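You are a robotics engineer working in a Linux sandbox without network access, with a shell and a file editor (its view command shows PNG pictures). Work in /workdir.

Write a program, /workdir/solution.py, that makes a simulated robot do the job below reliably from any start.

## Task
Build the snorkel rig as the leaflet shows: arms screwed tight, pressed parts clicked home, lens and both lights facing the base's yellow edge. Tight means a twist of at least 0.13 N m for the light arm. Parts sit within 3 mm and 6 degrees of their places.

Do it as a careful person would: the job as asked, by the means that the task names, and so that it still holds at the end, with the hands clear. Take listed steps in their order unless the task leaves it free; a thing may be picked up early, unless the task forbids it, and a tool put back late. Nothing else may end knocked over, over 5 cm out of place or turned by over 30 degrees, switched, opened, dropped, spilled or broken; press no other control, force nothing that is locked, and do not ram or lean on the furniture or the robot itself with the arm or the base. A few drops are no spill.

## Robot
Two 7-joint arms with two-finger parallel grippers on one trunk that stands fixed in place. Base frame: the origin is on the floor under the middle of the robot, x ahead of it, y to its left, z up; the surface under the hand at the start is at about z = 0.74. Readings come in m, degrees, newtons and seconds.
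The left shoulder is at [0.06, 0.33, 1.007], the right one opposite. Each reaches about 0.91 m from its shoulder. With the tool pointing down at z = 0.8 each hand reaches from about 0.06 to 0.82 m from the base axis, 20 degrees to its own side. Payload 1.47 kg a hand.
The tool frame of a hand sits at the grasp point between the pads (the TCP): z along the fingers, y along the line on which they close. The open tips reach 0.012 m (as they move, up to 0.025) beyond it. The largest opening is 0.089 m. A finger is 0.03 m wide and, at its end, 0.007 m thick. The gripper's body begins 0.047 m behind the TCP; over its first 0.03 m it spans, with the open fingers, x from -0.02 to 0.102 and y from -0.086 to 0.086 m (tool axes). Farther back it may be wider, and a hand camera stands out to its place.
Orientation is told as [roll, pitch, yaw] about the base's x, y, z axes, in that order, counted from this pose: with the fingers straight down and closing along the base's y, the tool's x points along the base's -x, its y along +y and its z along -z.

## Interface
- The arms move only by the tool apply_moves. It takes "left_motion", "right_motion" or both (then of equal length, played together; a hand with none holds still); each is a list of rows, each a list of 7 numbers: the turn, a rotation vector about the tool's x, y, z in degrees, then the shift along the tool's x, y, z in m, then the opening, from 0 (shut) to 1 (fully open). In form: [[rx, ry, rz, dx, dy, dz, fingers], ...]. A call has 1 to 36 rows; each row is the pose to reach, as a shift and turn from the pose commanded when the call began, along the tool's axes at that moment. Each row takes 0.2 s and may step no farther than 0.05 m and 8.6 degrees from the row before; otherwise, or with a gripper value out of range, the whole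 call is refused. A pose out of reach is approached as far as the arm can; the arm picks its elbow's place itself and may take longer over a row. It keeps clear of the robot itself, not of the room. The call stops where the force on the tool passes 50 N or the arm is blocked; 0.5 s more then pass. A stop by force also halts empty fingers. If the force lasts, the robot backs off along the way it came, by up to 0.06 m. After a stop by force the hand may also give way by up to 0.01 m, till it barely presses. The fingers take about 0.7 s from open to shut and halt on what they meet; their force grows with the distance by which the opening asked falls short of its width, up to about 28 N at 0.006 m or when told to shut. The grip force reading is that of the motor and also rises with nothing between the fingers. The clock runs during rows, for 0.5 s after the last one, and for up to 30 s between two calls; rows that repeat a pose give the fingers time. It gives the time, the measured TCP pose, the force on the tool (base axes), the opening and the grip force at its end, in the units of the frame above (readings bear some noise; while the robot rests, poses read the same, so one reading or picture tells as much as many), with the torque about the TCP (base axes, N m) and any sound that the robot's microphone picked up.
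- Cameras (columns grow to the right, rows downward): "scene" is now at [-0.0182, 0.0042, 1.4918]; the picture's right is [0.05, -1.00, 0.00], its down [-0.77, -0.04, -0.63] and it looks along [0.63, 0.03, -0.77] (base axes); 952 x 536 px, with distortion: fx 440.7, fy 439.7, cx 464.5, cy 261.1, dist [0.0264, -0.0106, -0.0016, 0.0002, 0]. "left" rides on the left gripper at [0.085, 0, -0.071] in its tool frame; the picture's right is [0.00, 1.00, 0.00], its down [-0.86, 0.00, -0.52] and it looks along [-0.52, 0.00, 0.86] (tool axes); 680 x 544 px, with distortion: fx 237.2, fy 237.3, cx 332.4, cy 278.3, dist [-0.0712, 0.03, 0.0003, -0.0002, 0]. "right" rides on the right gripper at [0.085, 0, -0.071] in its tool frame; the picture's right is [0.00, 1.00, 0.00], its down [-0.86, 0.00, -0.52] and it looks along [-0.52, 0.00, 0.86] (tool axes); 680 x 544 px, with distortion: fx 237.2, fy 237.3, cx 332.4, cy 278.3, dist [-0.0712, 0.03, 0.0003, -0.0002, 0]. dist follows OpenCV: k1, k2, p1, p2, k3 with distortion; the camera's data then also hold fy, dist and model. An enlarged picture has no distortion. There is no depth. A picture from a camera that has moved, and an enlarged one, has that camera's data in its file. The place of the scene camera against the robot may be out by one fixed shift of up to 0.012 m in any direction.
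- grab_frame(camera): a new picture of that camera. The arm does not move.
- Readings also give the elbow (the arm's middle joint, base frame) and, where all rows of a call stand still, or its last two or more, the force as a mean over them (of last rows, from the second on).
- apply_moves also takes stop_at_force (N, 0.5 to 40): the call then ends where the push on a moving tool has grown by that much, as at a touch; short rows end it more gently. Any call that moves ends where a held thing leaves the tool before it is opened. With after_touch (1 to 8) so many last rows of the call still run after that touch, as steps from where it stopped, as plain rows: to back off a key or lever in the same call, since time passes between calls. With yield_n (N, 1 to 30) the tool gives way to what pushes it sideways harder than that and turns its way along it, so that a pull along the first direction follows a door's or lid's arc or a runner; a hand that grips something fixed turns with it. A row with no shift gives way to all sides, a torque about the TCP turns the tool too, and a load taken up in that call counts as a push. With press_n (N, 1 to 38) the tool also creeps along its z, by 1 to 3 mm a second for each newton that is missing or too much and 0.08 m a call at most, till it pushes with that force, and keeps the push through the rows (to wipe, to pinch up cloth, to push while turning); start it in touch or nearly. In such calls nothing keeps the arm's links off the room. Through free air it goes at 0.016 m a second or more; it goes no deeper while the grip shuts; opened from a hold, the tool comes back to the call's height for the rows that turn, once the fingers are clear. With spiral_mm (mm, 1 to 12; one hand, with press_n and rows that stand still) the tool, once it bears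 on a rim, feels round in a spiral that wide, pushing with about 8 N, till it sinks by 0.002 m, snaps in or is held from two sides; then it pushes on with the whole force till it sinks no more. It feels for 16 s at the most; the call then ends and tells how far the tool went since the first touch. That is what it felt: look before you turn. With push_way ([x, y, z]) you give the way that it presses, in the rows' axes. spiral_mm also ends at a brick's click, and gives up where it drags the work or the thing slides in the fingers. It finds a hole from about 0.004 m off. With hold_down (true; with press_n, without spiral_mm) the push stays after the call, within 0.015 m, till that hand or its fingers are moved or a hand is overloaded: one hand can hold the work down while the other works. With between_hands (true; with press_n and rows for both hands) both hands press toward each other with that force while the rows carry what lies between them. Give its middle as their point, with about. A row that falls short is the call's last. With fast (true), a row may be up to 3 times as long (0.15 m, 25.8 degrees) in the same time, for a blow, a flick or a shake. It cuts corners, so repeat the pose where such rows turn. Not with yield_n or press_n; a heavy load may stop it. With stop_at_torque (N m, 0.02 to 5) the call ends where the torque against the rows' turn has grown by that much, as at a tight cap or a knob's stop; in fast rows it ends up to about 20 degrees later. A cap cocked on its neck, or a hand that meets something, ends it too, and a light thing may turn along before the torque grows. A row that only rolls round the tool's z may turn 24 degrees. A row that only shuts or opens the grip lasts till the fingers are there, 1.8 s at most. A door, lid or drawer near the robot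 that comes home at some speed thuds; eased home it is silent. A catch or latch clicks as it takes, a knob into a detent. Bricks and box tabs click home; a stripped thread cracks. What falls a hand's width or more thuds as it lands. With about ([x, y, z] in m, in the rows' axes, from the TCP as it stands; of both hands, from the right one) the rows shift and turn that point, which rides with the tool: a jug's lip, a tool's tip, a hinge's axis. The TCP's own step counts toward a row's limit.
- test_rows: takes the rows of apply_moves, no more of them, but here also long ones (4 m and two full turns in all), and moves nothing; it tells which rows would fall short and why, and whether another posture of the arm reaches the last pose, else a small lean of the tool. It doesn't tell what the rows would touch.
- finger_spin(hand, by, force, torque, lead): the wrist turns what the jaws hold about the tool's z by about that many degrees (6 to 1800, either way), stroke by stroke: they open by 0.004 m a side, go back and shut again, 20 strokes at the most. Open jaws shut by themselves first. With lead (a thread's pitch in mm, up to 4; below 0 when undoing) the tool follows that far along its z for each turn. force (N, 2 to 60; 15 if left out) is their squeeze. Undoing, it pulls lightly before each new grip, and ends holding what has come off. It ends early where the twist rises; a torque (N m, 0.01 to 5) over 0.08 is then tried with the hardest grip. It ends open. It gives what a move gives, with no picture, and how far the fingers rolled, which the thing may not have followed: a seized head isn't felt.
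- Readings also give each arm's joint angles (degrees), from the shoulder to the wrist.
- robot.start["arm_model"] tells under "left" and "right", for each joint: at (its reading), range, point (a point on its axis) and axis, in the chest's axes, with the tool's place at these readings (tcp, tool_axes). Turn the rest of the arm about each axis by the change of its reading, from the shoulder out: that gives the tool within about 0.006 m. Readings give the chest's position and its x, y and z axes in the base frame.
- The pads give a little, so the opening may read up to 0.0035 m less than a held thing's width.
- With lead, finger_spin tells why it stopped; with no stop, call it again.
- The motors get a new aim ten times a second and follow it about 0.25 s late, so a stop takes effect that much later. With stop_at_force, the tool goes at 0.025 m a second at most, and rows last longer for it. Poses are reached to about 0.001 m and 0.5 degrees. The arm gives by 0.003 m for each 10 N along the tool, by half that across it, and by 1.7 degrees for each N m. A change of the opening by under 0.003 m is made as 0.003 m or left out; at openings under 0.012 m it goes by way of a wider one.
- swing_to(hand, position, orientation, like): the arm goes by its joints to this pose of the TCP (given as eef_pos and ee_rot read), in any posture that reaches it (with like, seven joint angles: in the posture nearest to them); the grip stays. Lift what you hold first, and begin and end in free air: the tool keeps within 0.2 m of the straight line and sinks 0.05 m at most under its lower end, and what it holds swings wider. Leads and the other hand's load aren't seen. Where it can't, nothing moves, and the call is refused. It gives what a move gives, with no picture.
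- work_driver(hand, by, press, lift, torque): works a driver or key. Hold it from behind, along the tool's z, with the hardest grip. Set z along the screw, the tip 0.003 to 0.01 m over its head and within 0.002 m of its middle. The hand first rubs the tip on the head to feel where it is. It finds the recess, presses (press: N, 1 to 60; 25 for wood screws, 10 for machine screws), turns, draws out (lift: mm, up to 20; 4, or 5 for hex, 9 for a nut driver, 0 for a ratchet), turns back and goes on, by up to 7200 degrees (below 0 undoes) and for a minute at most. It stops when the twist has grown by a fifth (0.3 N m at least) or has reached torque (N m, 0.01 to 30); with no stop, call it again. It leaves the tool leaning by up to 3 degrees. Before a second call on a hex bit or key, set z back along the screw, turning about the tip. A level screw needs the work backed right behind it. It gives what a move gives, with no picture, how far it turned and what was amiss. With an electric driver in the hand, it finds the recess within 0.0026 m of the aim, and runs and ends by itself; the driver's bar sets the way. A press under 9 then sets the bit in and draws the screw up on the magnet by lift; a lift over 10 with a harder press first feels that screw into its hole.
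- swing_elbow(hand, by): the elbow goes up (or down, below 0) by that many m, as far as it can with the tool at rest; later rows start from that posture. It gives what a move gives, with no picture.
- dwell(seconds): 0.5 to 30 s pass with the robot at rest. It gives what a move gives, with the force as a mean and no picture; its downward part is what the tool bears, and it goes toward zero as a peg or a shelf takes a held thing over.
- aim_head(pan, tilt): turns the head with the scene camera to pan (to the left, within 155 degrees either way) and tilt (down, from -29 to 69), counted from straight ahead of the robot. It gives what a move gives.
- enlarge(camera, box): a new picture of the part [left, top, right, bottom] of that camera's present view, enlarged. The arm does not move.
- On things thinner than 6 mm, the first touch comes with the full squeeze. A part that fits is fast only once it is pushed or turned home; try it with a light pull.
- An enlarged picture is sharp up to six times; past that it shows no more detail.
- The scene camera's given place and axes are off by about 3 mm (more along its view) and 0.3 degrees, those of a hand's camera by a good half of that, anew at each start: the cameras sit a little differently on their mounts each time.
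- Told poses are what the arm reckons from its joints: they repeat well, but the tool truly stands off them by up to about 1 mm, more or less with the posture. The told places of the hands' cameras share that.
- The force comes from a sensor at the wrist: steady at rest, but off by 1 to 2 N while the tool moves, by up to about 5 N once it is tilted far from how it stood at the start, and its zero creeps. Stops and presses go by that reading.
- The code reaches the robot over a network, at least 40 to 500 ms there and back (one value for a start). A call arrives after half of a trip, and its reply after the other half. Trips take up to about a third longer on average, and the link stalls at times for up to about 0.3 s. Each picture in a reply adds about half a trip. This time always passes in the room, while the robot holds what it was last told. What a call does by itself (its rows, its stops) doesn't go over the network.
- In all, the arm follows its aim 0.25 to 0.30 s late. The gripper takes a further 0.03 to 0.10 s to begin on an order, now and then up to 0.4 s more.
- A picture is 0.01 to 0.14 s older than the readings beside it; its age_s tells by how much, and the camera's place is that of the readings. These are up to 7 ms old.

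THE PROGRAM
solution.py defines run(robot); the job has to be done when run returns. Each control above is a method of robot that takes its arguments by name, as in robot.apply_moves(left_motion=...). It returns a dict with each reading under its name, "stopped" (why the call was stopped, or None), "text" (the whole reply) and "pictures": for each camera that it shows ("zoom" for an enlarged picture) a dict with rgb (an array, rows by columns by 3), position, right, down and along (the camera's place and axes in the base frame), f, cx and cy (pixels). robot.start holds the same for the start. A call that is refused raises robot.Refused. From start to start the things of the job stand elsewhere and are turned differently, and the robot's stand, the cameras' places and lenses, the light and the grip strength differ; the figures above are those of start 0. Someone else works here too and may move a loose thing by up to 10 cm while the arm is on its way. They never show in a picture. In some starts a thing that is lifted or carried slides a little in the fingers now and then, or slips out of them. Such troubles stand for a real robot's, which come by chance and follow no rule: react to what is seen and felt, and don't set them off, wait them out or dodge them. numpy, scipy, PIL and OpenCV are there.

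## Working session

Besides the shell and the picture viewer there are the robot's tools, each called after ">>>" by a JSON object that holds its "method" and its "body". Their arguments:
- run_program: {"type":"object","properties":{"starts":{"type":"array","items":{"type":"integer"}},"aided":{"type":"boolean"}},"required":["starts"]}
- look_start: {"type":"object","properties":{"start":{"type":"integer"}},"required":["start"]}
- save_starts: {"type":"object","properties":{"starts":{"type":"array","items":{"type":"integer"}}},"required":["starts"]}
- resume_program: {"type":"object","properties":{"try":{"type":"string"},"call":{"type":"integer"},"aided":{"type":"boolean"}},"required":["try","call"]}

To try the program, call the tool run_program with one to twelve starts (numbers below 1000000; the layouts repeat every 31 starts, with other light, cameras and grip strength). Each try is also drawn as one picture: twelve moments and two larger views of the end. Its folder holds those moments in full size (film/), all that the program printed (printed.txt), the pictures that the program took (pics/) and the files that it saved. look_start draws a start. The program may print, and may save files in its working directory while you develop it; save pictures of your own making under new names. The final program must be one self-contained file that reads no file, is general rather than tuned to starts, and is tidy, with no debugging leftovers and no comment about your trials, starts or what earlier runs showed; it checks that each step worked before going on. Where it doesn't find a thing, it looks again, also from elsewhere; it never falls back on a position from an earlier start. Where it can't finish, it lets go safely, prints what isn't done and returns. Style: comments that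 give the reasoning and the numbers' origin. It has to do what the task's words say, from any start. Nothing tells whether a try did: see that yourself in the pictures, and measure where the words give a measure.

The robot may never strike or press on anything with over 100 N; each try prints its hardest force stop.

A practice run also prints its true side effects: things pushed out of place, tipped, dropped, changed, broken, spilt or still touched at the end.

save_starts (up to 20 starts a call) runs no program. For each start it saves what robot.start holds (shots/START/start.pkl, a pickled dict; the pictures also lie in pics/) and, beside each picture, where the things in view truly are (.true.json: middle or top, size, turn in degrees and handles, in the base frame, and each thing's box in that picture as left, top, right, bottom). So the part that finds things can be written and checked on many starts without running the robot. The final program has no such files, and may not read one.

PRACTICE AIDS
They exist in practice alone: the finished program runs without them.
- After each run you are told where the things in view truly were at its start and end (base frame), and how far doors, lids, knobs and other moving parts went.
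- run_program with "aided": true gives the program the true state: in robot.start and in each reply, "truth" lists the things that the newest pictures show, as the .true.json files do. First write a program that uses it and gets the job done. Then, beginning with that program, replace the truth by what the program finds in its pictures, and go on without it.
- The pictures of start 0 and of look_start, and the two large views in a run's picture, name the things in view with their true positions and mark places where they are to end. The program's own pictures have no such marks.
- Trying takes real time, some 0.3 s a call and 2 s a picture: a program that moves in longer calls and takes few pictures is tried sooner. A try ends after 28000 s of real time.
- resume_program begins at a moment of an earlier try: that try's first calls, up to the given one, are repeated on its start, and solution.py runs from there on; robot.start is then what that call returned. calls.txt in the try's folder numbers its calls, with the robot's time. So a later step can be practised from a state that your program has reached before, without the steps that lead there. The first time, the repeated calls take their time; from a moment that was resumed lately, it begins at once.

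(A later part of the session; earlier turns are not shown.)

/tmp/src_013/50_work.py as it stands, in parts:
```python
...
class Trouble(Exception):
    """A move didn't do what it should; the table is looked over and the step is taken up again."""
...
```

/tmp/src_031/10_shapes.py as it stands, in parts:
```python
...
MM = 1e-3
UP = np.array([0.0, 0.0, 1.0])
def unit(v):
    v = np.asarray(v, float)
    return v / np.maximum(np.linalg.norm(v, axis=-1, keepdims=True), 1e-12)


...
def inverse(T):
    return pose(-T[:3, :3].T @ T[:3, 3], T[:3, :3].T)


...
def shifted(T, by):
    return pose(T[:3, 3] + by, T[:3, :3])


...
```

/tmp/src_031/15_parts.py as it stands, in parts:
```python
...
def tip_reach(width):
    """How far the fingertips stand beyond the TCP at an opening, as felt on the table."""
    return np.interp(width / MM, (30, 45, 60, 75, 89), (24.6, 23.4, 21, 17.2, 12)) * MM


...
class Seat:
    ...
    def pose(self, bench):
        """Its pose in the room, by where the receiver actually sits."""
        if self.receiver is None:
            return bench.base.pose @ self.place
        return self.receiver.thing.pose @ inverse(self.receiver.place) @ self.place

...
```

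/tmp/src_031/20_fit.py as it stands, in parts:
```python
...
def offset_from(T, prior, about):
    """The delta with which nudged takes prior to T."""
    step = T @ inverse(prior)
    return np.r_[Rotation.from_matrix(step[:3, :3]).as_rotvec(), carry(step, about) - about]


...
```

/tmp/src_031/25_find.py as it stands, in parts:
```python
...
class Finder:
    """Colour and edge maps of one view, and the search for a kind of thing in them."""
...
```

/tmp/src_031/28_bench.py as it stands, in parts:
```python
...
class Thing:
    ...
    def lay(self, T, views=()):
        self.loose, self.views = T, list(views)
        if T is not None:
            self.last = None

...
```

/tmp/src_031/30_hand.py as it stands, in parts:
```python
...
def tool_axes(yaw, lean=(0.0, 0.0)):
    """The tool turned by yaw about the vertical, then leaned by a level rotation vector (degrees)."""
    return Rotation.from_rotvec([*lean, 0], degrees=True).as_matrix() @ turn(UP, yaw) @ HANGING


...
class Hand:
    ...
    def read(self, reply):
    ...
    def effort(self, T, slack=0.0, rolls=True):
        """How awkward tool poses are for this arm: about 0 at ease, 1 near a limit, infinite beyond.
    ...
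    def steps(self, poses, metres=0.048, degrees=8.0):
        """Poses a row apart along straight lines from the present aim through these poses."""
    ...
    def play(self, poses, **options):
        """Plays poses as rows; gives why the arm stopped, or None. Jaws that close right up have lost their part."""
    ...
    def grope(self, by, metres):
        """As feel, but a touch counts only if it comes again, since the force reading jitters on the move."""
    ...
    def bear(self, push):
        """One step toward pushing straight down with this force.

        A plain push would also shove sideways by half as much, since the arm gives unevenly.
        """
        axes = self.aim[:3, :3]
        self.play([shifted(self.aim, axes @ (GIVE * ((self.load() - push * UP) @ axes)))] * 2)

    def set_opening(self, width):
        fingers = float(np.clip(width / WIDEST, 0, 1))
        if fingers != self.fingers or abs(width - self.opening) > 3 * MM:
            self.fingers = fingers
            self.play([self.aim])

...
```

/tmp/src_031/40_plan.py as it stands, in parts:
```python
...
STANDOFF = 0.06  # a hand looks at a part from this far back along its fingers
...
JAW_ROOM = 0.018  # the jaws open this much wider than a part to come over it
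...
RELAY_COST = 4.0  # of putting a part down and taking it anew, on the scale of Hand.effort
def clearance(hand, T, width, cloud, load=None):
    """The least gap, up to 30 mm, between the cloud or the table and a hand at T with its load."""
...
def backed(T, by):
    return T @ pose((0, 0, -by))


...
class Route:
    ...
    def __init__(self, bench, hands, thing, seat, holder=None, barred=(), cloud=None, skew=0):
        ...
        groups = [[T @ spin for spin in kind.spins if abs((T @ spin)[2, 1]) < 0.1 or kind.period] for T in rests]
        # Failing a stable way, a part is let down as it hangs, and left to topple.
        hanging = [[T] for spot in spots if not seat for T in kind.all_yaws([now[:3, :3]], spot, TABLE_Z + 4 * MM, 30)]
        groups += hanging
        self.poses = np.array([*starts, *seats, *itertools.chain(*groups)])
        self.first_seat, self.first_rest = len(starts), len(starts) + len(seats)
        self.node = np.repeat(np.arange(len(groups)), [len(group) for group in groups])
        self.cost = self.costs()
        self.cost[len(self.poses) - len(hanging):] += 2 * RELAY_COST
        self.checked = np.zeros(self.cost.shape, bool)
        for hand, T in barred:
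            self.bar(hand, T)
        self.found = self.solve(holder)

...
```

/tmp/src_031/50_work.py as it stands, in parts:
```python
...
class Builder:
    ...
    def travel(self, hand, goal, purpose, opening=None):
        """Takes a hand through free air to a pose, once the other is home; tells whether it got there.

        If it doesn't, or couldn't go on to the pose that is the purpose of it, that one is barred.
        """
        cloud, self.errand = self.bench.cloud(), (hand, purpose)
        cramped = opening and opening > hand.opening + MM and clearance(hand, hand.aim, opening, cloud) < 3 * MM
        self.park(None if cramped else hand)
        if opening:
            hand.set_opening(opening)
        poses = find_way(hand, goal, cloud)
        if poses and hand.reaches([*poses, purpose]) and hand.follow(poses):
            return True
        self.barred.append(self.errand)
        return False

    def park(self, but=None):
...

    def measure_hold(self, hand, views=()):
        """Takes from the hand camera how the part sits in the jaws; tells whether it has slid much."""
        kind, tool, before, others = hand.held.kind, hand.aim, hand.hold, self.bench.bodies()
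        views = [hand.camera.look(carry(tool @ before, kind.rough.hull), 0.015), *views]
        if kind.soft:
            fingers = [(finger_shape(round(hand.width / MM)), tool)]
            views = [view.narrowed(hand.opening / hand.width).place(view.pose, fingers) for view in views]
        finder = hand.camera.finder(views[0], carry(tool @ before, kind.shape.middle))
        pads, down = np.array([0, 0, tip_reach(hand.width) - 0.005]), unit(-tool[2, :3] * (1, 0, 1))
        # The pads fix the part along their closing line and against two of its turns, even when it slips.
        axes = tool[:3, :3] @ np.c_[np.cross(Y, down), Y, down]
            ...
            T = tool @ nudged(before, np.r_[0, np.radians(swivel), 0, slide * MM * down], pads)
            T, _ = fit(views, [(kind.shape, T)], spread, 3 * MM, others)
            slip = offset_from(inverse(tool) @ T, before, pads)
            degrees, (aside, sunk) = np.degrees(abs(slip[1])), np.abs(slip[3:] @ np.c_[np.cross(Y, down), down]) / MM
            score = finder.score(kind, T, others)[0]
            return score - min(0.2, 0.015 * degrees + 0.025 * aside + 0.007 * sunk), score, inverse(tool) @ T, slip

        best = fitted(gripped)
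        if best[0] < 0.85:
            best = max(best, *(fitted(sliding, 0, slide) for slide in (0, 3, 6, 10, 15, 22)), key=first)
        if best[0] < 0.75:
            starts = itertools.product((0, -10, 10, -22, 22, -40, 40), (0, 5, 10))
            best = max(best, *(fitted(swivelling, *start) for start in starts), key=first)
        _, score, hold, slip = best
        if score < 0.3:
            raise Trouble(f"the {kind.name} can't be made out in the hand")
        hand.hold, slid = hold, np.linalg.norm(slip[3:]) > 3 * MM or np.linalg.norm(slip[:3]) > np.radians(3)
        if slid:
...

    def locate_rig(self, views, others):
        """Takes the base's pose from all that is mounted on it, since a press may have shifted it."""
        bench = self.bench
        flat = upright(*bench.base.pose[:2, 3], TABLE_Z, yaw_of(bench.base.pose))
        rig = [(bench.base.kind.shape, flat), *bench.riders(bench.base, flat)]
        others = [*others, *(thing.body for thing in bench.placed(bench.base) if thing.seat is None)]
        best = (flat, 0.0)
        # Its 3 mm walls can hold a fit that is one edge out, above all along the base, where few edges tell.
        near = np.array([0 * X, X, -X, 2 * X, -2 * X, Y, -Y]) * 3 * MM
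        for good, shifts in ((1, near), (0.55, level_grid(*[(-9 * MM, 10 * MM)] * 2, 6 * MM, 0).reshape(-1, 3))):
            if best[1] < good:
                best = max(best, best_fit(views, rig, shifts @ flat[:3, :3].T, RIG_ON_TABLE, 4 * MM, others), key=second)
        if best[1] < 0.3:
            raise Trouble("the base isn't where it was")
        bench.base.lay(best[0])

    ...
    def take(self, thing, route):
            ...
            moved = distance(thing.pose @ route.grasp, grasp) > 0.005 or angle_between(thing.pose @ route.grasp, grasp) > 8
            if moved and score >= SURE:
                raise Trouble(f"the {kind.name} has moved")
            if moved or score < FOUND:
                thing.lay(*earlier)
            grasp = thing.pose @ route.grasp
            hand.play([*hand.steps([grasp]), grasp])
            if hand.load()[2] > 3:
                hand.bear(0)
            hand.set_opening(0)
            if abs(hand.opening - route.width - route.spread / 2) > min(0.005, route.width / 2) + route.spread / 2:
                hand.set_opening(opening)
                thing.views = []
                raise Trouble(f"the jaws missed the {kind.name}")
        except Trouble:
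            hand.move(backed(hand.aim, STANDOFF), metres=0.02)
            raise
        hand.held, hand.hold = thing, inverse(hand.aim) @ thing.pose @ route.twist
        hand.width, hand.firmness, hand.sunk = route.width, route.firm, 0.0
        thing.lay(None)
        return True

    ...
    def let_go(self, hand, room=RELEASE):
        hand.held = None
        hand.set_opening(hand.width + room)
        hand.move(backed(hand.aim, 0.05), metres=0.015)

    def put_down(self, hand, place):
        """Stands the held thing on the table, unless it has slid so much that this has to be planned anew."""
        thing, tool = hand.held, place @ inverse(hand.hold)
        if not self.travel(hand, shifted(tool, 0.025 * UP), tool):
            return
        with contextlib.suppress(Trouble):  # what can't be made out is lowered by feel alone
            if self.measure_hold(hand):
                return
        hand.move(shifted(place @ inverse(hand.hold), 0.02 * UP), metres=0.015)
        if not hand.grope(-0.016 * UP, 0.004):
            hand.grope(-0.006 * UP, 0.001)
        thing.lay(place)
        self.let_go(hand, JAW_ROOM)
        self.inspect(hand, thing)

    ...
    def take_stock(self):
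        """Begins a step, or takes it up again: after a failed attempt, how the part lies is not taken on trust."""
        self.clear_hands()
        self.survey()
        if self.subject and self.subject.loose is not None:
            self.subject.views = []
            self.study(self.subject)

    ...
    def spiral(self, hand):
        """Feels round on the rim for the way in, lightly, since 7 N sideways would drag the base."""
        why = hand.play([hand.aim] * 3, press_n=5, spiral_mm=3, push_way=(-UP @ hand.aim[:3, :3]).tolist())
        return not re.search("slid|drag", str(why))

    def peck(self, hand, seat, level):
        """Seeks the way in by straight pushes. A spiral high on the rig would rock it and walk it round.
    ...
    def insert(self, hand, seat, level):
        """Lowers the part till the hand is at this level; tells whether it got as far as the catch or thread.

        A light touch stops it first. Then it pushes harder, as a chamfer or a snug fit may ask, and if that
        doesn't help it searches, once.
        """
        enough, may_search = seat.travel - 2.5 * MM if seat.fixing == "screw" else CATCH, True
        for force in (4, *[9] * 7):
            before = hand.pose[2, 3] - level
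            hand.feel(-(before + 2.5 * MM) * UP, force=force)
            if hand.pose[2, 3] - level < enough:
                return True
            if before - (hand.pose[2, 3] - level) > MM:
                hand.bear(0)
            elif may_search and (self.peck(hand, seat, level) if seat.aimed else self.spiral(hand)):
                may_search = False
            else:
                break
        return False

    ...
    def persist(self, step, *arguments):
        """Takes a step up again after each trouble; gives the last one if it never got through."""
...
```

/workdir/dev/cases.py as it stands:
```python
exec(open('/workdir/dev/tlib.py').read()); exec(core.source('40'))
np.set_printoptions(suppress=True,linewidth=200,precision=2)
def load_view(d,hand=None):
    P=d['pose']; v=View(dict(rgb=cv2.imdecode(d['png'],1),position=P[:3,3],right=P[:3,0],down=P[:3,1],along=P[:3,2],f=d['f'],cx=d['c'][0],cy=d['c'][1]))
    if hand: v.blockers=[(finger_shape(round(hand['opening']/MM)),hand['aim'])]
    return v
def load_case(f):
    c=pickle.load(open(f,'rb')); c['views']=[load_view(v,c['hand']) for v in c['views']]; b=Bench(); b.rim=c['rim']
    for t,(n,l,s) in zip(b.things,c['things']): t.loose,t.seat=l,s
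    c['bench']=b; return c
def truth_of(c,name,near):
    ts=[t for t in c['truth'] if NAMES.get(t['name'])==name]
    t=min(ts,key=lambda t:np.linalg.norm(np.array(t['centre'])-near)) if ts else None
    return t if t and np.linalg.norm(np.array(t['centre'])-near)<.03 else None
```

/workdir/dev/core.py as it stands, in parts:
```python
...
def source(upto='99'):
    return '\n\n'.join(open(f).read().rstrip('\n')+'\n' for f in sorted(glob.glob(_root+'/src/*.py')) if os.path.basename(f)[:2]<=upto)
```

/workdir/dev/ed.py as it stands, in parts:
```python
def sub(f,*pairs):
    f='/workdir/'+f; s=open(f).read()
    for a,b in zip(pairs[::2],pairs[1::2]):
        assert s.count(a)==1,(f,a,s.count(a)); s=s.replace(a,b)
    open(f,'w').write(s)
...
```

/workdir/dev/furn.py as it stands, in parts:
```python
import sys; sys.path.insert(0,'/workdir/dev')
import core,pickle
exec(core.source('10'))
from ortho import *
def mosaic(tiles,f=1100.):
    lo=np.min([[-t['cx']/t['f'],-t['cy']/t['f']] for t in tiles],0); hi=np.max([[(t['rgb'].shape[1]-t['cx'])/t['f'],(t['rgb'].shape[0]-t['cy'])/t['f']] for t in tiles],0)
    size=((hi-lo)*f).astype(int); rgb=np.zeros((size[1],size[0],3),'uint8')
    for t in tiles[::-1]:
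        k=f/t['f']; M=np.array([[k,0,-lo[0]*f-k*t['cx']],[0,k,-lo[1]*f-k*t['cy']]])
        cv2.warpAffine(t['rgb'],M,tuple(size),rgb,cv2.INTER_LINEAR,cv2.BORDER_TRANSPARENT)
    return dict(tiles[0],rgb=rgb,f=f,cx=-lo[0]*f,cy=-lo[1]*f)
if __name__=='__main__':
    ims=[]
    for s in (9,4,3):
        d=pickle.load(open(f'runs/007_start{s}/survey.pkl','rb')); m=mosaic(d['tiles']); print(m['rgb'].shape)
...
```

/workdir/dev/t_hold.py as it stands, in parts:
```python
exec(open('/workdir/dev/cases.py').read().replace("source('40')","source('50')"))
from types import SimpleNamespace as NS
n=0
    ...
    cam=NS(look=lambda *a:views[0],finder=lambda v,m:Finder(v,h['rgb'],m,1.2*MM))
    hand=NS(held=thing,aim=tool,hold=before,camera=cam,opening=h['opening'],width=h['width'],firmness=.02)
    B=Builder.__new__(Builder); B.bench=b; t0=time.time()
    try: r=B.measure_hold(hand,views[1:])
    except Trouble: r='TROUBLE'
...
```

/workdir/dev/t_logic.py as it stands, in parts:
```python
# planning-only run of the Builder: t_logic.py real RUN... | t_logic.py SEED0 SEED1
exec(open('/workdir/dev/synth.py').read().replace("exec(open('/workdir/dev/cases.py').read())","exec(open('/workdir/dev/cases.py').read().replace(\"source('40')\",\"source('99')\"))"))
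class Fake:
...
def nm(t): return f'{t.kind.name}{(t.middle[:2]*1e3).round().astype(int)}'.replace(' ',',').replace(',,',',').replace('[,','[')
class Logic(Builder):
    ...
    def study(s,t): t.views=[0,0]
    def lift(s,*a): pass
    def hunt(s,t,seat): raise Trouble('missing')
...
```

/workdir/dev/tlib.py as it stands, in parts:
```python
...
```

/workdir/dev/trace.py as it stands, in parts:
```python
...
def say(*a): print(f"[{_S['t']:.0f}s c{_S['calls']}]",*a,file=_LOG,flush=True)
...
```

View /workdir/pics/m.png

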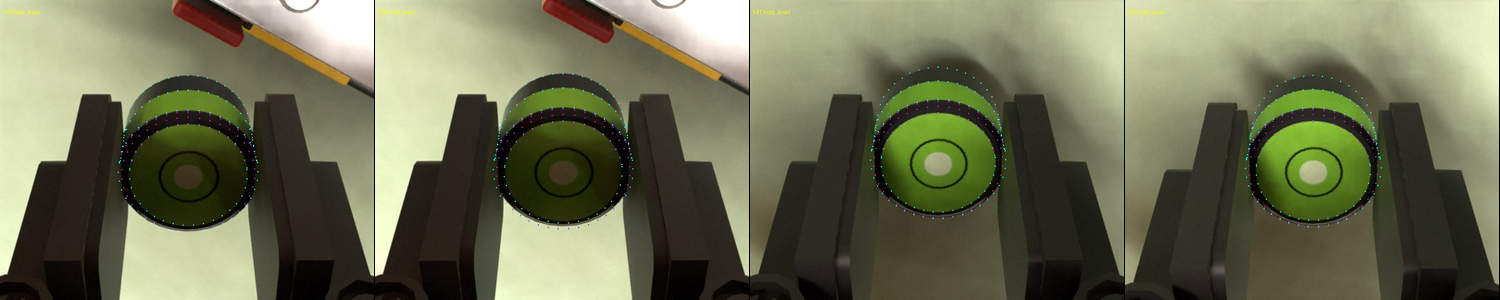

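```bash
cd /workdir; grep -n "swing\|NEAR\|SHORT" runs/031_start131/log.txt | cut -c1-170 | head -50; awk '/^\[10[6-9][0-9]s/{n++} n>=1' runs/031_start131/log.txt | grep -v UNREACH | cut -c1-170 | head -60; sed -n 1,90p src/29_camera.py
```

```text
2:[9s c4] swing l [-63 -23  48 118  17  79 159] [-142   52  136  119  -34  101   40] 3s 
4:[19s c8] swing r [  26   -3    5  107    0   76 -149] [-142   52  136  119  -34  101   40] 5s 
27:[113s c48] swing l [-56 -30  14 122   7  87  -5] [-142   52  136  119  -34  101   40] 4s 
94:[329s c170] swing l [-86 -37  33 121  19  91 -18] [-142   52  136  119  -34  101   40] 3s 
103:[353s c186] swing l [-68 -31  22 122  11  88  -9] [-142   51  136  119  -34  101   40] 3s 
139:[493s c259] SHORT l [729  61 822]y93l[-11   4] for [732  58 815]y92l[-11   6] [-158  -77  154   20   37   86  -75]
202:[764s c366] swing l [-94 -40  37 121  23  93 -23] [-142   52  136  119  -34  101   40] 3s 
217:[886s c392] swing l [-102  -44   41  120   28   96  -28] [-142   51  136  119  -34  101   40] 3s 
231:[1007s c418] swing l [-94 -40  37 121  23  93 -23] [-142   52  136  119  -34  101   40] 3s 
249:[1086s c455] NEAR l wrist off 37 gap 354 [389  12 800]y135l[-36 -35] [-100  -33  140  159  -16  -58   25]
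252:[1096s c462] NEAR l wrist off 35 gap 297 [362  38 806]y135l[-36 -36] [-96 -32 137 166 -15 -63  23]
255:[1104s c465] NEAR l wrist off 115 gap 197 [400   2 856]y135l[0 0] [ -96  -58  107   91 -123  -75  138]
258:[1105s c467] NEAR l wrist off 114 gap 182 [400   1 836]y135l[0 0] [ -96  -60  108   91 -121  -74  137]
272:[1125s c482] SHORT l [513  56 994]y85l[0 0] for [ 565   78 1034]y63l[0 0] [-145  -56  161   29 -164  -96  111]
273:[1125s c482] NEAR l wrist off 145 gap 269 [513  56 994]y85l[0 0] [-145  -56  161   29 -164  -96  111]
282:[1133s c488] NEAR l wrist off 124 gap 181 [400   0 822]y135l[0 0] [-108  -47  133   88 -142  -61  151]
285:[1141s c494] NEAR l wrist off 126 gap 198 [400   0 845]y135l[0 0] [-106  -46  131   88 -143  -64  152]
288:[1154s c498] swing l [-142  -26   77   96 -155  -90  154] [-142   52  136  119  -34  101   40] 5s 
440:[1668s c768] swing l [-62 -30  17 122   9  87  -7] [-142   52  136  119  -34  101   40] 4s 
442:[1674s c772] NEAR r wrist off 32 gap 310 [ 364 -122  823]y-150l[ 15 -26] [ -82   32  102  161 -103   24   80]
445:[1680s c774] NEAR r wrist off 31 gap 291 [ 371 -118  808]y-150l[ 15 -26] [ -74   31   94  158 -109   24   87]
[1069s c446] go l [363 174 825]y120l[35 20] 13s 
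[1069s c447] inspect float l [326.7 237.1 763.7]y120.3l89.9 d[-0.   0.   0.7]r[-0.1 -0.   0.1] 0.75 n2  #102
[1073s c450] inspect float l  d[-0.1  0.5 -0.1]r[-0.  -0.   0.5] 0.77 n3  #103
[1078s c453] ROUTE float held 4.5s l50(1.9)d12w46 l0(0.9)d8w46 l0(1.3)d8w46
[1086s c455] NEAR l wrist off 37 gap 354 [389  12 800]y135l[-36 -35] [-100  -33  140  159  -16  -58   25]
[1086s c455] go l [389  11 799]y135l[-35 -35] 8s 
[1086s c456] hold float w45.6 d[ 0.1 -0.  -0.6]r[-0.  0. -0.] [0.78 0.79]   #104
[1096s c462] NEAR l wrist off 35 gap 297 [362  38 806]y135l[-36 -36] [-96 -32 137 166 -15 -63  23]
[1096s c463] inspect float l [399.7   0.4 740.3]y135.0l0.3 d[-0.2  0.3  0.3]r[0.2 0.3 0. ] 0.82 n1  #105
[1096s c463] route float  4.1s l0(0.9)d8w46 l0(1.3)d8w46
[1104s c465] NEAR l wrist off 115 gap 197 [400   2 856]y135l[0 0] [ -96  -58  107   91 -123  -75  138]
[1104s c465] go l [400   0 857]y135l[0 0] 8s 
[1104s c466] inspect float l [399.9   0.4 740.1]y135.0l0.2 d[ 0.1 -0.   0.1]r[ 0.2  0.1 -0. ] 0.84 n2  #106
[1105s c467] NEAR l wrist off 114 gap 182 [400   1 836]y135l[0 0] [ -96  -60  108   91 -121  -74  137]
[1108s c469] inspect float l  d[0.  0.  0.1]r[-0.1 -0.1  0. ] 0.81 n3  #107
[1113s c473] NOGO l [ 612   93 1034]y153l[0 0] 0s q[ -96  -60  109   92 -121  -73  137] at [400   1 832]y135l[0 0] 
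[1113s c474] NOGO l [ 594   96 1034]y-177l[0 0] 0s q[ -96  -60  109   92 -121  -73  137] at [400   1 832]y135l[0 0] 
[1113s c475] NOGO l [ 625   80 1034]y123l[0 0] 0s q[ -96  -60  109   92 -121  -73  137] at [400   1 832]y135l[0 0] 
[1113s c476] NOGO l [ 577   91 1034]y-147l[0 0] 0s q[ -96  -60  109   92 -121  -73  137] at [400   1 832]y135l[0 0] 
[1113s c477] NOGO l [ 561   60 1034]y93l[0 0] 0s q[ -96  -60  109   92 -121  -73  137] at [400   1 832]y135l[0 0] 
[1113s c478] NOGO l [ 565   78 1034]y-117l[0 0] 0s q[ -96  -60  109   92 -121  -73  137] at [400   1 832]y135l[0 0] 
[1125s c482] SHORT l [513  56 994]y85l[0 0] for [ 565   78 1034]y63l[0 0] [-145  -56  161   29 -164  -96  111]
[1125s c482] NEAR l wrist off 145 gap 269 [513  56 994]y85l[0 0] [-145  -56  161   29 -164  -96  111]
[1125s c482] NOGO l [ 565   78 1034]y63l[0 0] 12s q[-145  -56  161   29 -164  -96  111] at [513  56 994]y85l[0 0] 
[1125s c483] NOGO l [ 561   60 1034]y-87l[0 0] 0s q[-145  -56  161   29 -164  -96  111] at [513  56 994]y85l[0 0] 
[1125s c484] NOGO l [ 577   91 1034]y33l[0 0] 0s q[-145  -56  161   29 -164  -96  111] at [513  56 994]y85l[0 0] 
[1125s c485] NOGO l [ 625   80 1034]y-57l[0 0] 0s q[-145  -56  161   29 -164  -96  111] at [513  56 994]y85l[0 0] 
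[1125s c485] ROUTE float held 2.7s l0(0.9)d8w46 r10(1.0)d8w46 r10(1.7)d8w46
[1133s c488] NEAR l wrist off 124 gap 181 [400   0 822]y135l[0 0] [-108  -47  133   88 -142  -61  151]
[1133s c488] go l [400   0 822]y135l[0 0] 8s 
[1133s c489] hold float w45.6 d[-0.1 -0.  -0.1]r[-0.2 -0.   0. ] [0.86]   #108
[1141s c494] NEAR l wrist off 126 gap 198 [400   0 845]y135l[0 0] [-106  -46  131   88 -143  -64  152]
[1141s c495] inspect float l [400.1  -0.4 740.2]y135.0l0.0 d[ 0.1 -0.4  0.2]r[-0.  0.  0.] 0.85 n1  #109
[1141s c495] route float  2.5s r10(1.0)d8w46 r10(1.7)d8w46
[1154s c498] swing l [-142  -26   77   96 -155  -90  154] [-142   52  136  119  -34  101   40] 5s 
[1159s c501] go r [388 -12 855]y-135l[ 7 -7] 18s 
[1159s c502] inspect float r [400.3  -0.3 739.4]y-135.2l2.8 d[-0.8  0.2 -0.6]r[-0.4 -2.8 -0.2] 0.76 n2  #110
[1165s c506] inspect float r  d[ 0.8 -0.5  1.2]r[ 0.3  2.9 -0. ] 0.77 n3  #111
[1173s c511] go r [ 561   39 1033]y-147l[ 6 -8] 3s 
[1173s c514] hold float w45.1 d[-0.2 -0.1  0. ]r[ 0.3 -0.1  0. ] [0.85 0.85]   #112
[1173s c514] rig d[ 0.1 -0.5 -0.5]r[ 0.1  0.  -0.3] met0.57/7   #113
[1173s c514] mouth arm d[ 0.3 -0.5 -0. ]r[ 0.1 -0.  -0. ] met0.79 #114
[1187s c516]    apply r  d[-0.1  1.2 28.8] F[-0.2, -0.5, 0.6] Tz0.05 w45.1  
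[1191s c517]    apply r  d[-0.3  1.3  2.3] F[0.0, -0.4, 1.3] Tz0.05 w45.1 FORCE 
[1193s c520] verify float seated d[1.5 0.6 1.3]r[ 0.1 -0.  -0. ] [0.85 0.85 0.71]   #115
[1193s c520] ===== float [-100.    0.  162.] cpu303
[1198s c522] route float  0.1s l10(0.6)d30w46 l10(0.6)d30w46
[1204s c524] go l [ 448 -246  834]y120l[-9 -5] 6s 
[1204s c525] inspect float l [ 455.2 -254.4  740. ]y120.0l0.0 d[1.1 2.4 0. ]r[-0. -0.  0.] 0.9 n1  #116
[1208s c528] inspect float l  d[-0.  -0.   0.3]r[ 0.1  0.1 -0. ] 0.85 n2  #117
[1216s c533]    apply l  [ 454.4 -252.   942. ] F[-0.4, 0.1, -0.3] Tz-0.01 w0.0 stopped in row 4 (left hand): the held thing left the tool; the commanded pose is now the 
[1217s c534] NOGO l [ 602  265 1012]y167l[ -2 -10] 4s q[-106  -46  148   63   26   67  -16] at [ 455 -252  942]y120l[-9 -5] the float slipped out of the hand
[1217s c534] TROUBLE the float slipped out of the hand
[1217s c534] ===== float [-100.    0.  162.] cpu306
[1222s c540] SEEK far 0s float:0.79 [ 450.1 -247.2  740. ]y0.0l0.1  #118
[1222s c540] HEADING d[-0. -0.  0.]r[0. 0. 0.] [0.52 0.55] 
[1222s c540] STUDY float
[1235s c543] go r [ 411 -256  865]y-168l[0 0] 13s 
[1235s c544] inspect float r [ 450.6 -245.8  739.6]y-0.0l0.2 d[ 0.6  1.4 -0.4]r[ 0.1  0.1 -0. ] 0.87 n1  #119
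[1240s c546] go r [ 365 -229  864]y-48l[0 0] 5s 
# ----------------------------------------------------------------------------------------------
# The cameras
# ----------------------------------------------------------------------------------------------

class Camera:
    """What the head's and the hands' cameras have in common."""

    def __init__(self, robot, name, picture):
        self.robot, self.name = robot, name
        self.whole = View(picture)
        self.table_rgb = table_colour(self.whole)

    def frame(self):
        """The camera as it stands now, to tell what it would show."""
        return self.whole

    def box(self, points):
        """The frame-shaped part of the picture that holds these points, for an enlargement of up to 5."""
        frame = self.frame()
        uv = np.clip(frame.project(points), 0, frame.size)
        half = np.clip((np.ptp(uv, axis=0) / frame.size).max(), 0.2, 1) * frame.size / 2
        middle = np.clip((uv.min(0) + uv.max(0)) / 2, half, frame.size - half)
        return np.r_[middle - half, middle + half]

    def enlarged(self, box):
        return self.robot.enlarge(camera=self.name, box=[int(round(b)) for b in box])["pictures"]["zoom"]

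    def view(self, picture):
        frame = self.frame()
        return View(picture, frame.pose, frame.blockers)

    def look(self, points, margin=0.0):
        """An enlarged view of these points and so much round them."""
        return self.view(self.enlarged(self.box(np.vstack([points + way * margin for way in (X, Y, -X, -Y)]))))

    def finder(self, view, centre):
        """The maps of a close view. Their grain of 1.2 mm is about the width of the parts' finest walls."""
        return Finder(view, self.table_rgb, centre, 1.2 * MM)

    def panorama(self, points):
        """One view of these points at a finer grain than a single picture has, joined from four."""
        box = self.box(points).reshape(2, 2)
        cuts, overlap = np.linspace(*box, 3), 0.03 * (box[1] - box[0])
        tiles = [[(cuts[i, 0], cuts[j, 1]) - overlap, (cuts[i + 1, 0], cuts[j + 1, 1]) + overlap]
                 for i in (0, 1) for j in (0, 1)]
        pictures = [self.enlarged(np.clip(tile, 0, self.whole.size).ravel()) for tile in tiles]
        f = np.mean([p["f"] for p in pictures])
        corners = np.array([(np.array(corner) - (p["cx"], p["cy"])) / p["f"]
                            for p in pictures for corner in ((0, 0), p["rgb"].shape[1::-1])]) * f
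        centre, size = -corners.min(0), tuple(int(n) for n in np.ptp(corners, axis=0))
        rgb = np.zeros((*size[::-1], 3), np.uint8)
        for p in pictures:
            k = f / p["f"]
            warp = np.array([[k, 0, centre[0] - k * p["cx"]], [0, k, centre[1] - k * p["cy"]]])
            cv2.warpAffine(np.ascontiguousarray(p["rgb"]), warp, size, rgb, cv2.INTER_LINEAR, cv2.BORDER_TRANSPARENT)
        return self.view(dict(pictures[0], rgb=rgb, f=f, fy=f, cx=centre[0], cy=centre[1]))


class HandCamera(Camera):
    def __init__(self, hand):
        super().__init__(hand.robot, hand.name, hand.robot.start["pictures"][hand.name])
        self.hand = hand
        # By the robot's description it looks inward by 31.15 degrees.
        self.on_tool = pose(HAND_EYE, turn(Y, -31.15) @ np.array([Y, -X, Z]).T)

    def frame(self, tool=None):
        tool = self.hand.aim if tool is None else tool
        return self.whole.place(tool @ self.on_tool, [(finger_shape(round(self.hand.opening / MM)), tool)])

    def calibrate(self):
        """Finds how the camera truly sits from its own open fingers, which is what it has to guide.

        The spreads are those told for a hand camera's mount: 0.17 degrees, most shift along its view.
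        A finger's edges lie 2.5 mm apart, so the fit is begun at that spacing, out to three spreads.
        """
        tool, fingers = self.hand.aim, finger_shape(round(self.hand.opening / MM))
        tips = fingers.rims[fingers.rims[:, 13] > 0, :3]
        views = [self.look(carry(tool, tips[side * tips[:, 1] > 0]), 0.005) for side in (-1, 1)]
        for view in views:
            view.blockers = []
        axes = views[0].pose[:3, :3]
        shifts = np.array([*itertools.product(range(-1, 2), range(-1, 2), range(-3, 4))]) @ axes.T * 2.5 * MM
        T, met = best_fit(views, [(fingers, tool)], shifts, stiffness(0.17, (1.5, 1.5, 2.5), axes), 3 * MM)
        if met > 0.3:
            self.on_tool = inverse(T) @ tool @ self.on_tool
        return met
```

```bash
cd /workdir; awk '/===== stage/{n++} n>=1' runs/031_start131/log.txt | grep -v "UNREACH\|  apply\|  finge" | cut -c1-170 | head -84 | grep -v "inspect [a-z]* [lr]  d\|rig d\|mouth"
```

```text
[604s c295] ===== stage
[609s c297] HEADING d[0. 0. 0.]r[0. 0. 0.] [0.45 0.6 ] 
[609s c297] ROUTE float  0.5s NONE
[609s c297] ROUTE float  0.6s NONE
[609s c297] TROUBLE no hand gets at the next part
[609s c297] ===== stage
[609s c298] HEADING d[0. 0. 0.]r[0. 0. 0.] [0.45 0.6 ] 
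[609s c298] STUDY float
[639s c301] go l [825 296 864]y-90l[  0 -30] 29s 
[639s c302] inspect float l [936.3 334.7 740.7]y0.0l0.2 d[-8.3 -2.5  0.7]r[-0.1 -0.2  0. ] 0.98 n1  #70
[646s c304] go l [816 294 865]y90l[  0 -30] 7s 
[646s c305] inspect float l [936.8 334.6 739.6]y0.1l0.3 d[ 0.7 -0.2 -1.2]r[0.3 0.4 0. ] 0.8 n2  #71
[646s c305] ROUTE float  0.9s NONE
[646s c305] ROUTE float  0.9s NONE
[646s c305] ROUTE float  0.7s l50(3.3)d12w46 l40(1.6)d12w46
[646s c305] ROUTE arm  0.1s l10(0.4)d42w16 l10(0.2)d42w16
[664s c308] go l [736 350 897]y-165l[  3 -10] 18s 
[664s c309] inspect arm l [744.8 350.8 752.3]y-165.0l0.3 d[-5.  -3.1  0.3]r[-0.3  0.1 -0. ] 0.74 n1  #72
[677s c317] go l [397   3 851]y135l[-7 -7] 5s 
[677s c318] hold arm w15.9 d[ 0.  -0.   0.1]r[0.2 0.1 0. ] [0.84 0.84]   #74
[687s c325] inspect arm l [400.5  -0.2 740.2]y135.0l0.1 d[ 0.5 -0.2  0.2]r[-0.  0. -0.] 0.82 n1  #75
[687s c325] ROUTE float  0.9s NONE
[687s c325] ROUTE float  0.8s NONE
[687s c325] ROUTE float  1.1s l50(3.3)d12w46 l40(1.5)d12w46
[687s c325] ROUTE arm  0.1s l10(0.5)d42w16 l10(0.2)d42w16
[694s c327] go l [737 422 897]y-165l[  3 -10] 7s 
[694s c328] inspect arm l [744.8 420.7 752. ]y-165.0l0.2 d[-6.5 -4.6  0. ]r[-0.2  0.1  0. ] 0.78 n1  #76
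[710s c336] go l [ 457 -117  851]y135l[-7 -7] 6s 
[710s c337] hold arm w15.9 d[ 0.2 -0.1  0.1]r[-0.3  0.1 -0.1] [0.86]   #78
[719s c344] inspect arm l [ 460.7 -120.4  740.5]y135.0l0.1 d[ 0.5 -0.4  0.5]r[-0.1 -0.1 -0. ] 0.8 n1  #79
[719s c344] ROUTE float  0.9s NONE
[719s c344] ROUTE float  1.2s l50(3.4)d12w46 l40(1.5)d12w46
[728s c347] go l [877 350 813]y165l[-13 -48] 9s 
[728s c348] inspect float l [936.9 334.5 739.6]y165.1l0.1 d[ 0.  -0.  -0.4]r[0.1 0.1 0. ] 0.89 n3  #80
[746s c356] go l [347 208 804]y120l[35 20] 8s 
[746s c357] hold float w45.9 d[-0.1 -0.1  0.1]r[-0.1 -0.1 -0.1] [0.8 0.8]   #82
[755s c364] inspect float l [326.7 237.  763.7]y-61.0l90.0 d[-2.8 -1.1  0.7]r[0.  0.  0.2] 0.85 n1  #83
[755s c364] ROUTE float  0.1s l20(0.7)d16w46 l20(0.7)d16w46
[755s c364] ===== arm [-100.    0.  104.] cpu241
[764s c366] swing l [-94 -40  37 121  23  93 -23] [-142   52  136  119  -34  101   40] 3s 
[764s c367] HEADING d[0. 0. 0.]r[0. 0. 0.] [0.45 0.6 ] 
[764s c367] route arm  0.1s l0(0.2)d42w16 l0(0.3)d42w16
[775s c371] go l [401   0 887]y135l[0 0] 12s 
[775s c372] inspect arm l [399.5   0.8 739.5]y135.0l0.5 d[-0.6  0.6 -0.5]r[ 0.4  0.4 -0. ] 0.72 n2  #84
[787s c380] go l [609 238 959]y168l[0 0] 3s 
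[787s c383] hold arm w15.9 d[0.4 0.  0.3]r[0.3 0.2 0. ] [0.81 0.81]   #86
[879s c390] verify arm seated d[ 0.1  0.3 -0.4]r[-0.1 -0.1  0. ] [0.87 0.87 1.  ]   #89
[879s c390] ===== arm [100.   0. 104.] cpu251
[886s c392] swing l [-102  -44   41  120   28   96  -28] [-142   51  136  119  -34  101   40] 3s 
[886s c393] route arm  0.1s l0(0.2)d42w16 l0(0.4)d42w16
[895s c397] go l [ 461 -120  887]y135l[0 0] 9s 
[895s c398] inspect arm l [ 460.5 -120.4  740.2]y135.0l0.1 d[-0.1  0.   0.2]r[-0.  -0.1 -0. ] 0.76 n2  #90
[907s c406] go l [585  95 961]y153l[0 0] 3s 
[907s c409] hold arm w15.9 d[-0.3  0.  -0.1]r[ 0.3 -0.5 -0. ] [0.75 0.76]   #92
[1000s c416] verify arm seated d[ 0.9 -0.4  0.7]r[-0.2  0.  -0. ] [0.86 0.86 1.  ]   #95
[1000s c416] ===== float [-100.    0.  120.] cpu258
[1007s c418] swing l [-94 -40  37 121  23  93 -23] [-142   52  136  119  -34  101   40] 3s 
[1007s c419] route float  1.5s l20(1.1)d12w46 l20(1.9)d12w46
[1016s c423] go l [760 498 847]y-165l[  5 -19] 8s 
[1016s c424] inspect float l [785.3 502.  740.5]y-165.0l0.1 d[-4.9 -4.5  0.5]r[ 0.1 -0.1 -0. ] 0.81 n1  #96
[1030s c432] go l [ 594  267 1029]y168l[ -4 -19] 5s 
[1030s c435] hold float w45.6 d[-0.6 -0.1  0.4]r[0.1 0.4 0. ] [0.73 0.75]   #98
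[1052s c441] verify float seated d[0.9 0.2 0.2]r[-0.2  0.4 -0. ] [0.84 0.84 0.67]   #101
[1052s c441] ===== float [100.   0. 120.] cpu268
[1055s c443] ROUTE float  6.2s l40(1.6)d12w46 l50(1.9)d12w46 l0(0.9)d8w46 l0(1.3)d8w46
[1069s c446] go l [363 174 825]y120l[35 20] 13s 
[1069s c447] inspect float l [326.7 237.1 763.7]y120.3l89.9 d[-0.   0.   0.7]r[-0.1 -0.   0.1] 0.75 n2  #102
[1078s c453] ROUTE float held 4.5s l50(1.9)d12w46 l0(0.9)d8w46 l0(1.3)d8w46
[1086s c455] NEAR l wrist off 37 gap 354 [389  12 800]y135l[-36 -35] [-100  -33  140  159  -16  -58   25]
[1086s c455] go l [389  11 799]y135l[-35 -35] 8s 
[1086s c456] hold float w45.6 d[ 0.1 -0.  -0.6]r[-0.  0. -0.] [0.78 0.79]   #104
```

```bash
cd /workdir; export OMP_NUM_THREADS=1; cat > /tmp/e8.py <<'EOF'
exec(open('/workdir/dev/ed.py').read())
sub('src/50_work.py',
'''    def measure_hold(self, hand, views=()):
        """Takes from the hand camera how the part sits in the jaws; tells whether it has slid much."""
''','''    def measure_hold(self, hand, views=(), good=0.85):
        """Takes from the hand camera how the part sits in the jaws; tells whether it has slid much.

        A slide is looked for unless the part scores well where it was.
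        """
''',
'''        if best[0] < 0.85:
''','''        if best[0] < good:
''',
'''    def locate_rig(''','''    def has_slid(self, hand):
        """A thorough look at the hold. What can't be made out is lowered by feel alone."""
        try:
            return self.measure_hold(hand, good=1.0)
        except Trouble:
            return False

    def locate_rig(''',
'''        if not self.travel(hand, shifted(tool, 0.025 * UP), tool):
            return
        with contextlib.suppress(Trouble):  # what can't be made out is lowered by feel alone
            if self.measure_hold(hand):
                return
''','''        if not self.travel(hand, shifted(tool, 0.025 * UP), tool) or self.has_slid(hand):
            return
''',
'''        doesn't help it searches, once.
''','''        doesn't help it searches, once. A part that has slid down in the jaws only seems to be stuck.
''',
'''                hand.bear(0)
            elif may_search and (self.peck(hand, seat, level) if seat.aimed else self.spiral(hand)):
                may_search = False
            else:
                break
        return False
''','''                hand.bear(0)
                continue
            hand.play([shifted(hand.pose, 0.5 * MM * UP)] * 2)
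            if self.has_slid(hand) or not may_search or not (self.peck(hand, seat, level) if seat.aimed else self.spiral(hand)):
                break
            may_search = False
        return False
''',
'''        cramped = opening and opening > hand.opening + MM and clearance(hand, hand.aim, opening, cloud) < 3 * MM
        self.park(None if cramped else hand)
''','''        cramped = opening and opening > hand.opening + MM and clearance(hand, hand.aim, opening, cloud) < 3 * MM
        flipped = not hand.held and hand.joints[5] < 0  # a wrist that has bent the other way soon meets its limits
        self.park(None if cramped or flipped else hand)
''')
sub('src/40_plan.py',
'''        self.cost[len(self.poses) - len(hanging):] += 2 * RELAY_COST
''','''        self.cost[len(self.poses) - len(hanging):] += 2 * RELAY_COST
        if not seat:  # what is only put aside is best left the way up that it was
            self.cost += 1.5 * (1 - np.abs(self.poses[:, 2, :3] @ now[2, :3]))[:, None, None] * (self.node_of >= 0)
''')
EOF
grep -n "self.node" src/40_plan.py
```

```text
133:        self.node = np.repeat(np.arange(len(groups)), [len(group) for group in groups])
191:        bounds = np.flatnonzero(np.diff(self.node, prepend=-1))
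211:            rows = self.first_rest + np.flatnonzero(self.node == node)
```

```bash
cd /workdir; export OMP_NUM_THREADS=1; python3 - <<'EOF'
s=open('/tmp/e8.py').read()
s=s.replace("""            self.cost += 1.5 * (1 - np.abs(self.poses[:, 2, :3] @ now[2, :3]))[:, None, None] * (self.node_of >= 0)
""","""            self.cost[self.first_rest:] += 1.5 * (1 - np.abs(self.poses[self.first_rest:, 2, :3] @ now[2, :3]))[:, None, None]
""")
s+='''
sub('src/50_work.py',
"""    def stage(self, seats):
""","""    def draw_near(self, seats):
        \\"\\"\\"Pulls the rig nearer by its bar, if one of these seats is beyond an upright hand.\\"\\"\\"
        base, width = self.bench.base, 0.028
        ways = [[(hand.shoulder - seat.pose(self.bench)[:3, 3]) * (1, 1, 0) for hand in self.hands] for seat in seats]
        way = max((min(each, key=np.linalg.norm) for each in ways), key=np.linalg.norm)
        if np.linalg.norm(way) < UPRIGHT_REACH:
            return
        self.take_stock()
        grasps = [base.pose @ pose((0, 0, 97 * MM + tip_reach(width)), tool_axes(yaw)) for yaw in (0, 180)]
        hand, grasp = min(itertools.product(self.hands, grasps), key=lambda pair: pair[0].effort(pair[1]))
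        if not self.travel(hand, backed(grasp, STANDOFF), grasp, width + JAW_ROOM) or hand.grope(-STANDOFF * UP, 0.004):
            raise Trouble("no hand gets at the bar")
        hand.set_opening(0)
        hand.play(hand.steps([shifted(grasp, way - (UPRIGHT_REACH - 0.015) * unit(way))], 0.004))
        base.lay(shifted(base.pose, (hand.pose - grasp)[:3, 3] * (1, 1, 0)))
        hand.width = width
        self.let_go(hand, JAW_ROOM)

    def stage(self, seats):
""",
"""                self.persist(self.stage, seats[i:])
""","""                self.persist(self.draw_near, seats[i:i + 2])
                self.persist(self.stage, seats[i:])
""",
"""ATTEMPTS = 12""","""UPRIGHT_REACH = 0.67  # from the shoulder, for a hand that points straight down from over a light arm's top
ATTEMPTS = 12""")
sub('src/15_parts.py',
"""stable=[-Z], askew=[X],""","""fallen=[Y], stable=[-Z], askew=[X],""")
'''
open('/tmp/e8.py','w').write(s)
EOF
python3 /tmp/e8.py; dev/mk; sed -i 's/r=B.measure_hold(hand,views\[1:\])/r=B.measure_hold(hand,views[1:],float(os.environ.get("GOOD",.85)))/; s/firmness=.02)/firmness=.02,sunk=0)/; s/^from types/import os\nfrom types/' dev/t_hold.py; (GOOD=1 python3 dev/t_hold.py 031_start131 031_start108 031_start51 031_start110 031_start111 031_start55 > /tmp/a.txt 2>&1 &  GOOD=1 python3 dev/t_hold.py 031_start60 031_start95 031_start96 031_start103 031_start104 031_start106 > /tmp/b.txt 2>&1; wait); cat /tmp/a.txt /tmp/b.txt
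```

```text
1s108/033_lid True 0.85 x-0 z4 r0 None
1s110/005_housing  0.41 x0 z0 r-0 None
1s111/005_housing True 0.79 x-1 z3 r-0 None
1s111/112_light True 0.52 x-1 z4 r0 None
1s111/113_light  0.51 x-0 z0 r0 None
1s131/017_camera True 0.81 x-2 z6 r-1 None
1s131/141_level True 0.88 x-1 z4 r0 None
1s131/161_light True 0.96 x-2 z4 r0 None
1s51/048_bar  0.53 x1 z0 r-0 None
1s55/126_light  0.51 x-0 z-0 r-0 None
138
1s103/118_light  0.58 x-0 z2 r0 None
1s60/030_filter True 0.86 x-0 z7 r0 None
1s60/056_bar True 0.60 x5 z6 r40 None
1s60/057_bar  0.59 x0 z0 r0 None
1s95/049_bar True 0.69 x-1 z3 r0 None
123
```

```bash
cd /workdir; export OMP_NUM_THREADS=1; cat > /tmp/t.py <<'EOF'
exec(open('/workdir/dev/cases.py').read().replace("source('40')","source('50')"))
from types import SimpleNamespace as NS
for f_ in sys.argv[1:]:
    c=load_case(glob.glob(f_)[0]); b=c['bench']; h=c['hand']; thing=b.things[h['held']]; kind=thing.kind; tool=h['aim']; before=c['before']; views=c['views']
    cam=NS(look=lambda *a:views[0],finder=lambda v,m:Finder(v,h['rgb'],m,1.2*MM))
    hand=NS(held=thing,aim=tool,hold=before,camera=cam,opening=h['opening'],width=h['width'],firmness=.02,sunk=0)
    B=Builder.__new__(Builder); B.bench=b
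    _s=Finder.score
    def sc(s,kind,T,*a):
        r=_s(s,kind,T,*a); d=offset_from(inverse(tool)@T,before,np.array([0,0,.019])); print('  ',round(r[0],3),(d[3:]*1e3).round(1),np.degrees(d[:3]).round(1)); return r
    Finder.score=sc; print(f_); B.measure_hold(hand,views[1:],1.0); Finder.score=_s
EOF
python3 /tmp/t.py 'runs/031_start131/cases/135_hold*' 'runs/031_start131/cases/138_hold*' 'runs/031_start131/cases/141_hold*'
```

```text
runs/031_start131/cases/135_hold*
   0.933 [ 0.   0.  -0.1] [0.1 0.3 0. ]
   0.938 [ 0.5  0.  -0.6] [0.1 0.1 0. ]
   0.938 [ 0.4  0.  -0.6] [0.1 0.1 0. ]
   0.634 [-0.8 -0.   6.1] [-0.1  0.  -0. ]
   0.568 [-1.3 -0.1  7.9] [ 0. -0.  0.]
   0.531 [-2.5 -0.  14.7] [ 0. -0.  0.]
   0.384 [-3.8 -0.3 21. ] [-0. -0. -0.]
runs/031_start131/cases/138_hold*
   0.886 [ 0.4 -0.   0.2] [ 0.1 -0.6  0. ]
   0.915 [-0.5  0.   1.6] [ 0.1 -0.1  0. ]
   0.915 [-0.6  0.   1.6] [ 0.1 -0.1  0. ]
   0.591 [-1.2 -0.   7.4] [0. 0. 0.]
   0.584 [-1.4 -0.   7.6] [0. 0. 0.]
   0.517 [-2.9 -0.1 16. ] [0. 0. 0.]
   0.377 [-3.8 -0.3 21.9] [-0.  0. -0.]
runs/031_start131/cases/141_hold*
   0.763 [ 0.9 -0.   0.4] [ 0.  -0.8 -0. ]
   0.879 [-1.  -0.   3.8] [-0.1  0.  -0. ]
   0.881 [-1.1 -0.   3.8] [-0.  0. -0.]
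   0.88 [-1.1 -0.   3.9] [-0.  0. -0.]
   0.567 [-1.9 -0.  11. ] [0. 0. 0.]
   0.48 [-2.5  0.  13.8] [-0. -0. -0.]
   0.519 [-3.7 -0.  18.4] [0. 0. 0.]
```

```bash
cd /workdir; export OMP_NUM_THREADS=1; cat > dev/x_pull.py <<'EOF'
# dev: in some starts, force a pull of 40 mm
_dn=Builder.draw_near
def _draw_near(s,seats):
    global UPRIGHT_REACH
    if UPRIGHT_REACH==.67 and int(abs(s.robot.start['left_eef_pos'][0])*1e4)%3==0:
        UPRIGHT_REACH=max(min(np.hypot(*(h.shoulder-x.pose(s.bench)[:3,3])[:2]) for h in s.hands) for x in seats)-.025; say('FORCED PULL',UPRIGHT_REACH); _S['tool']=s.bench.base.pose
    try: return _dn(s,seats)
    finally: _S['tool']=None
Builder.draw_near=_draw_near
EOF
dev/mk dev/x_pull.py; cp -r src /tmp/src_032; timeout 500 python3 dev/t_mock.py runs/030_start21/cases/001_survey.pkl 2>&1 | tail -2; sed -i 's/    def lift(s,\*a): pass/    def lift(s,*a): pass\n    def draw_near(s,*a): pass/' dev/t_logic.py; nohup python3 dev/t_logic.py 84 140 > /tmp/syn_a.txt 2>&1 &
```

```text
The snorkel rig is built.
runs/030_start21/cases/001_survey.pkl robot time 688 cpu 97 seated 17
```

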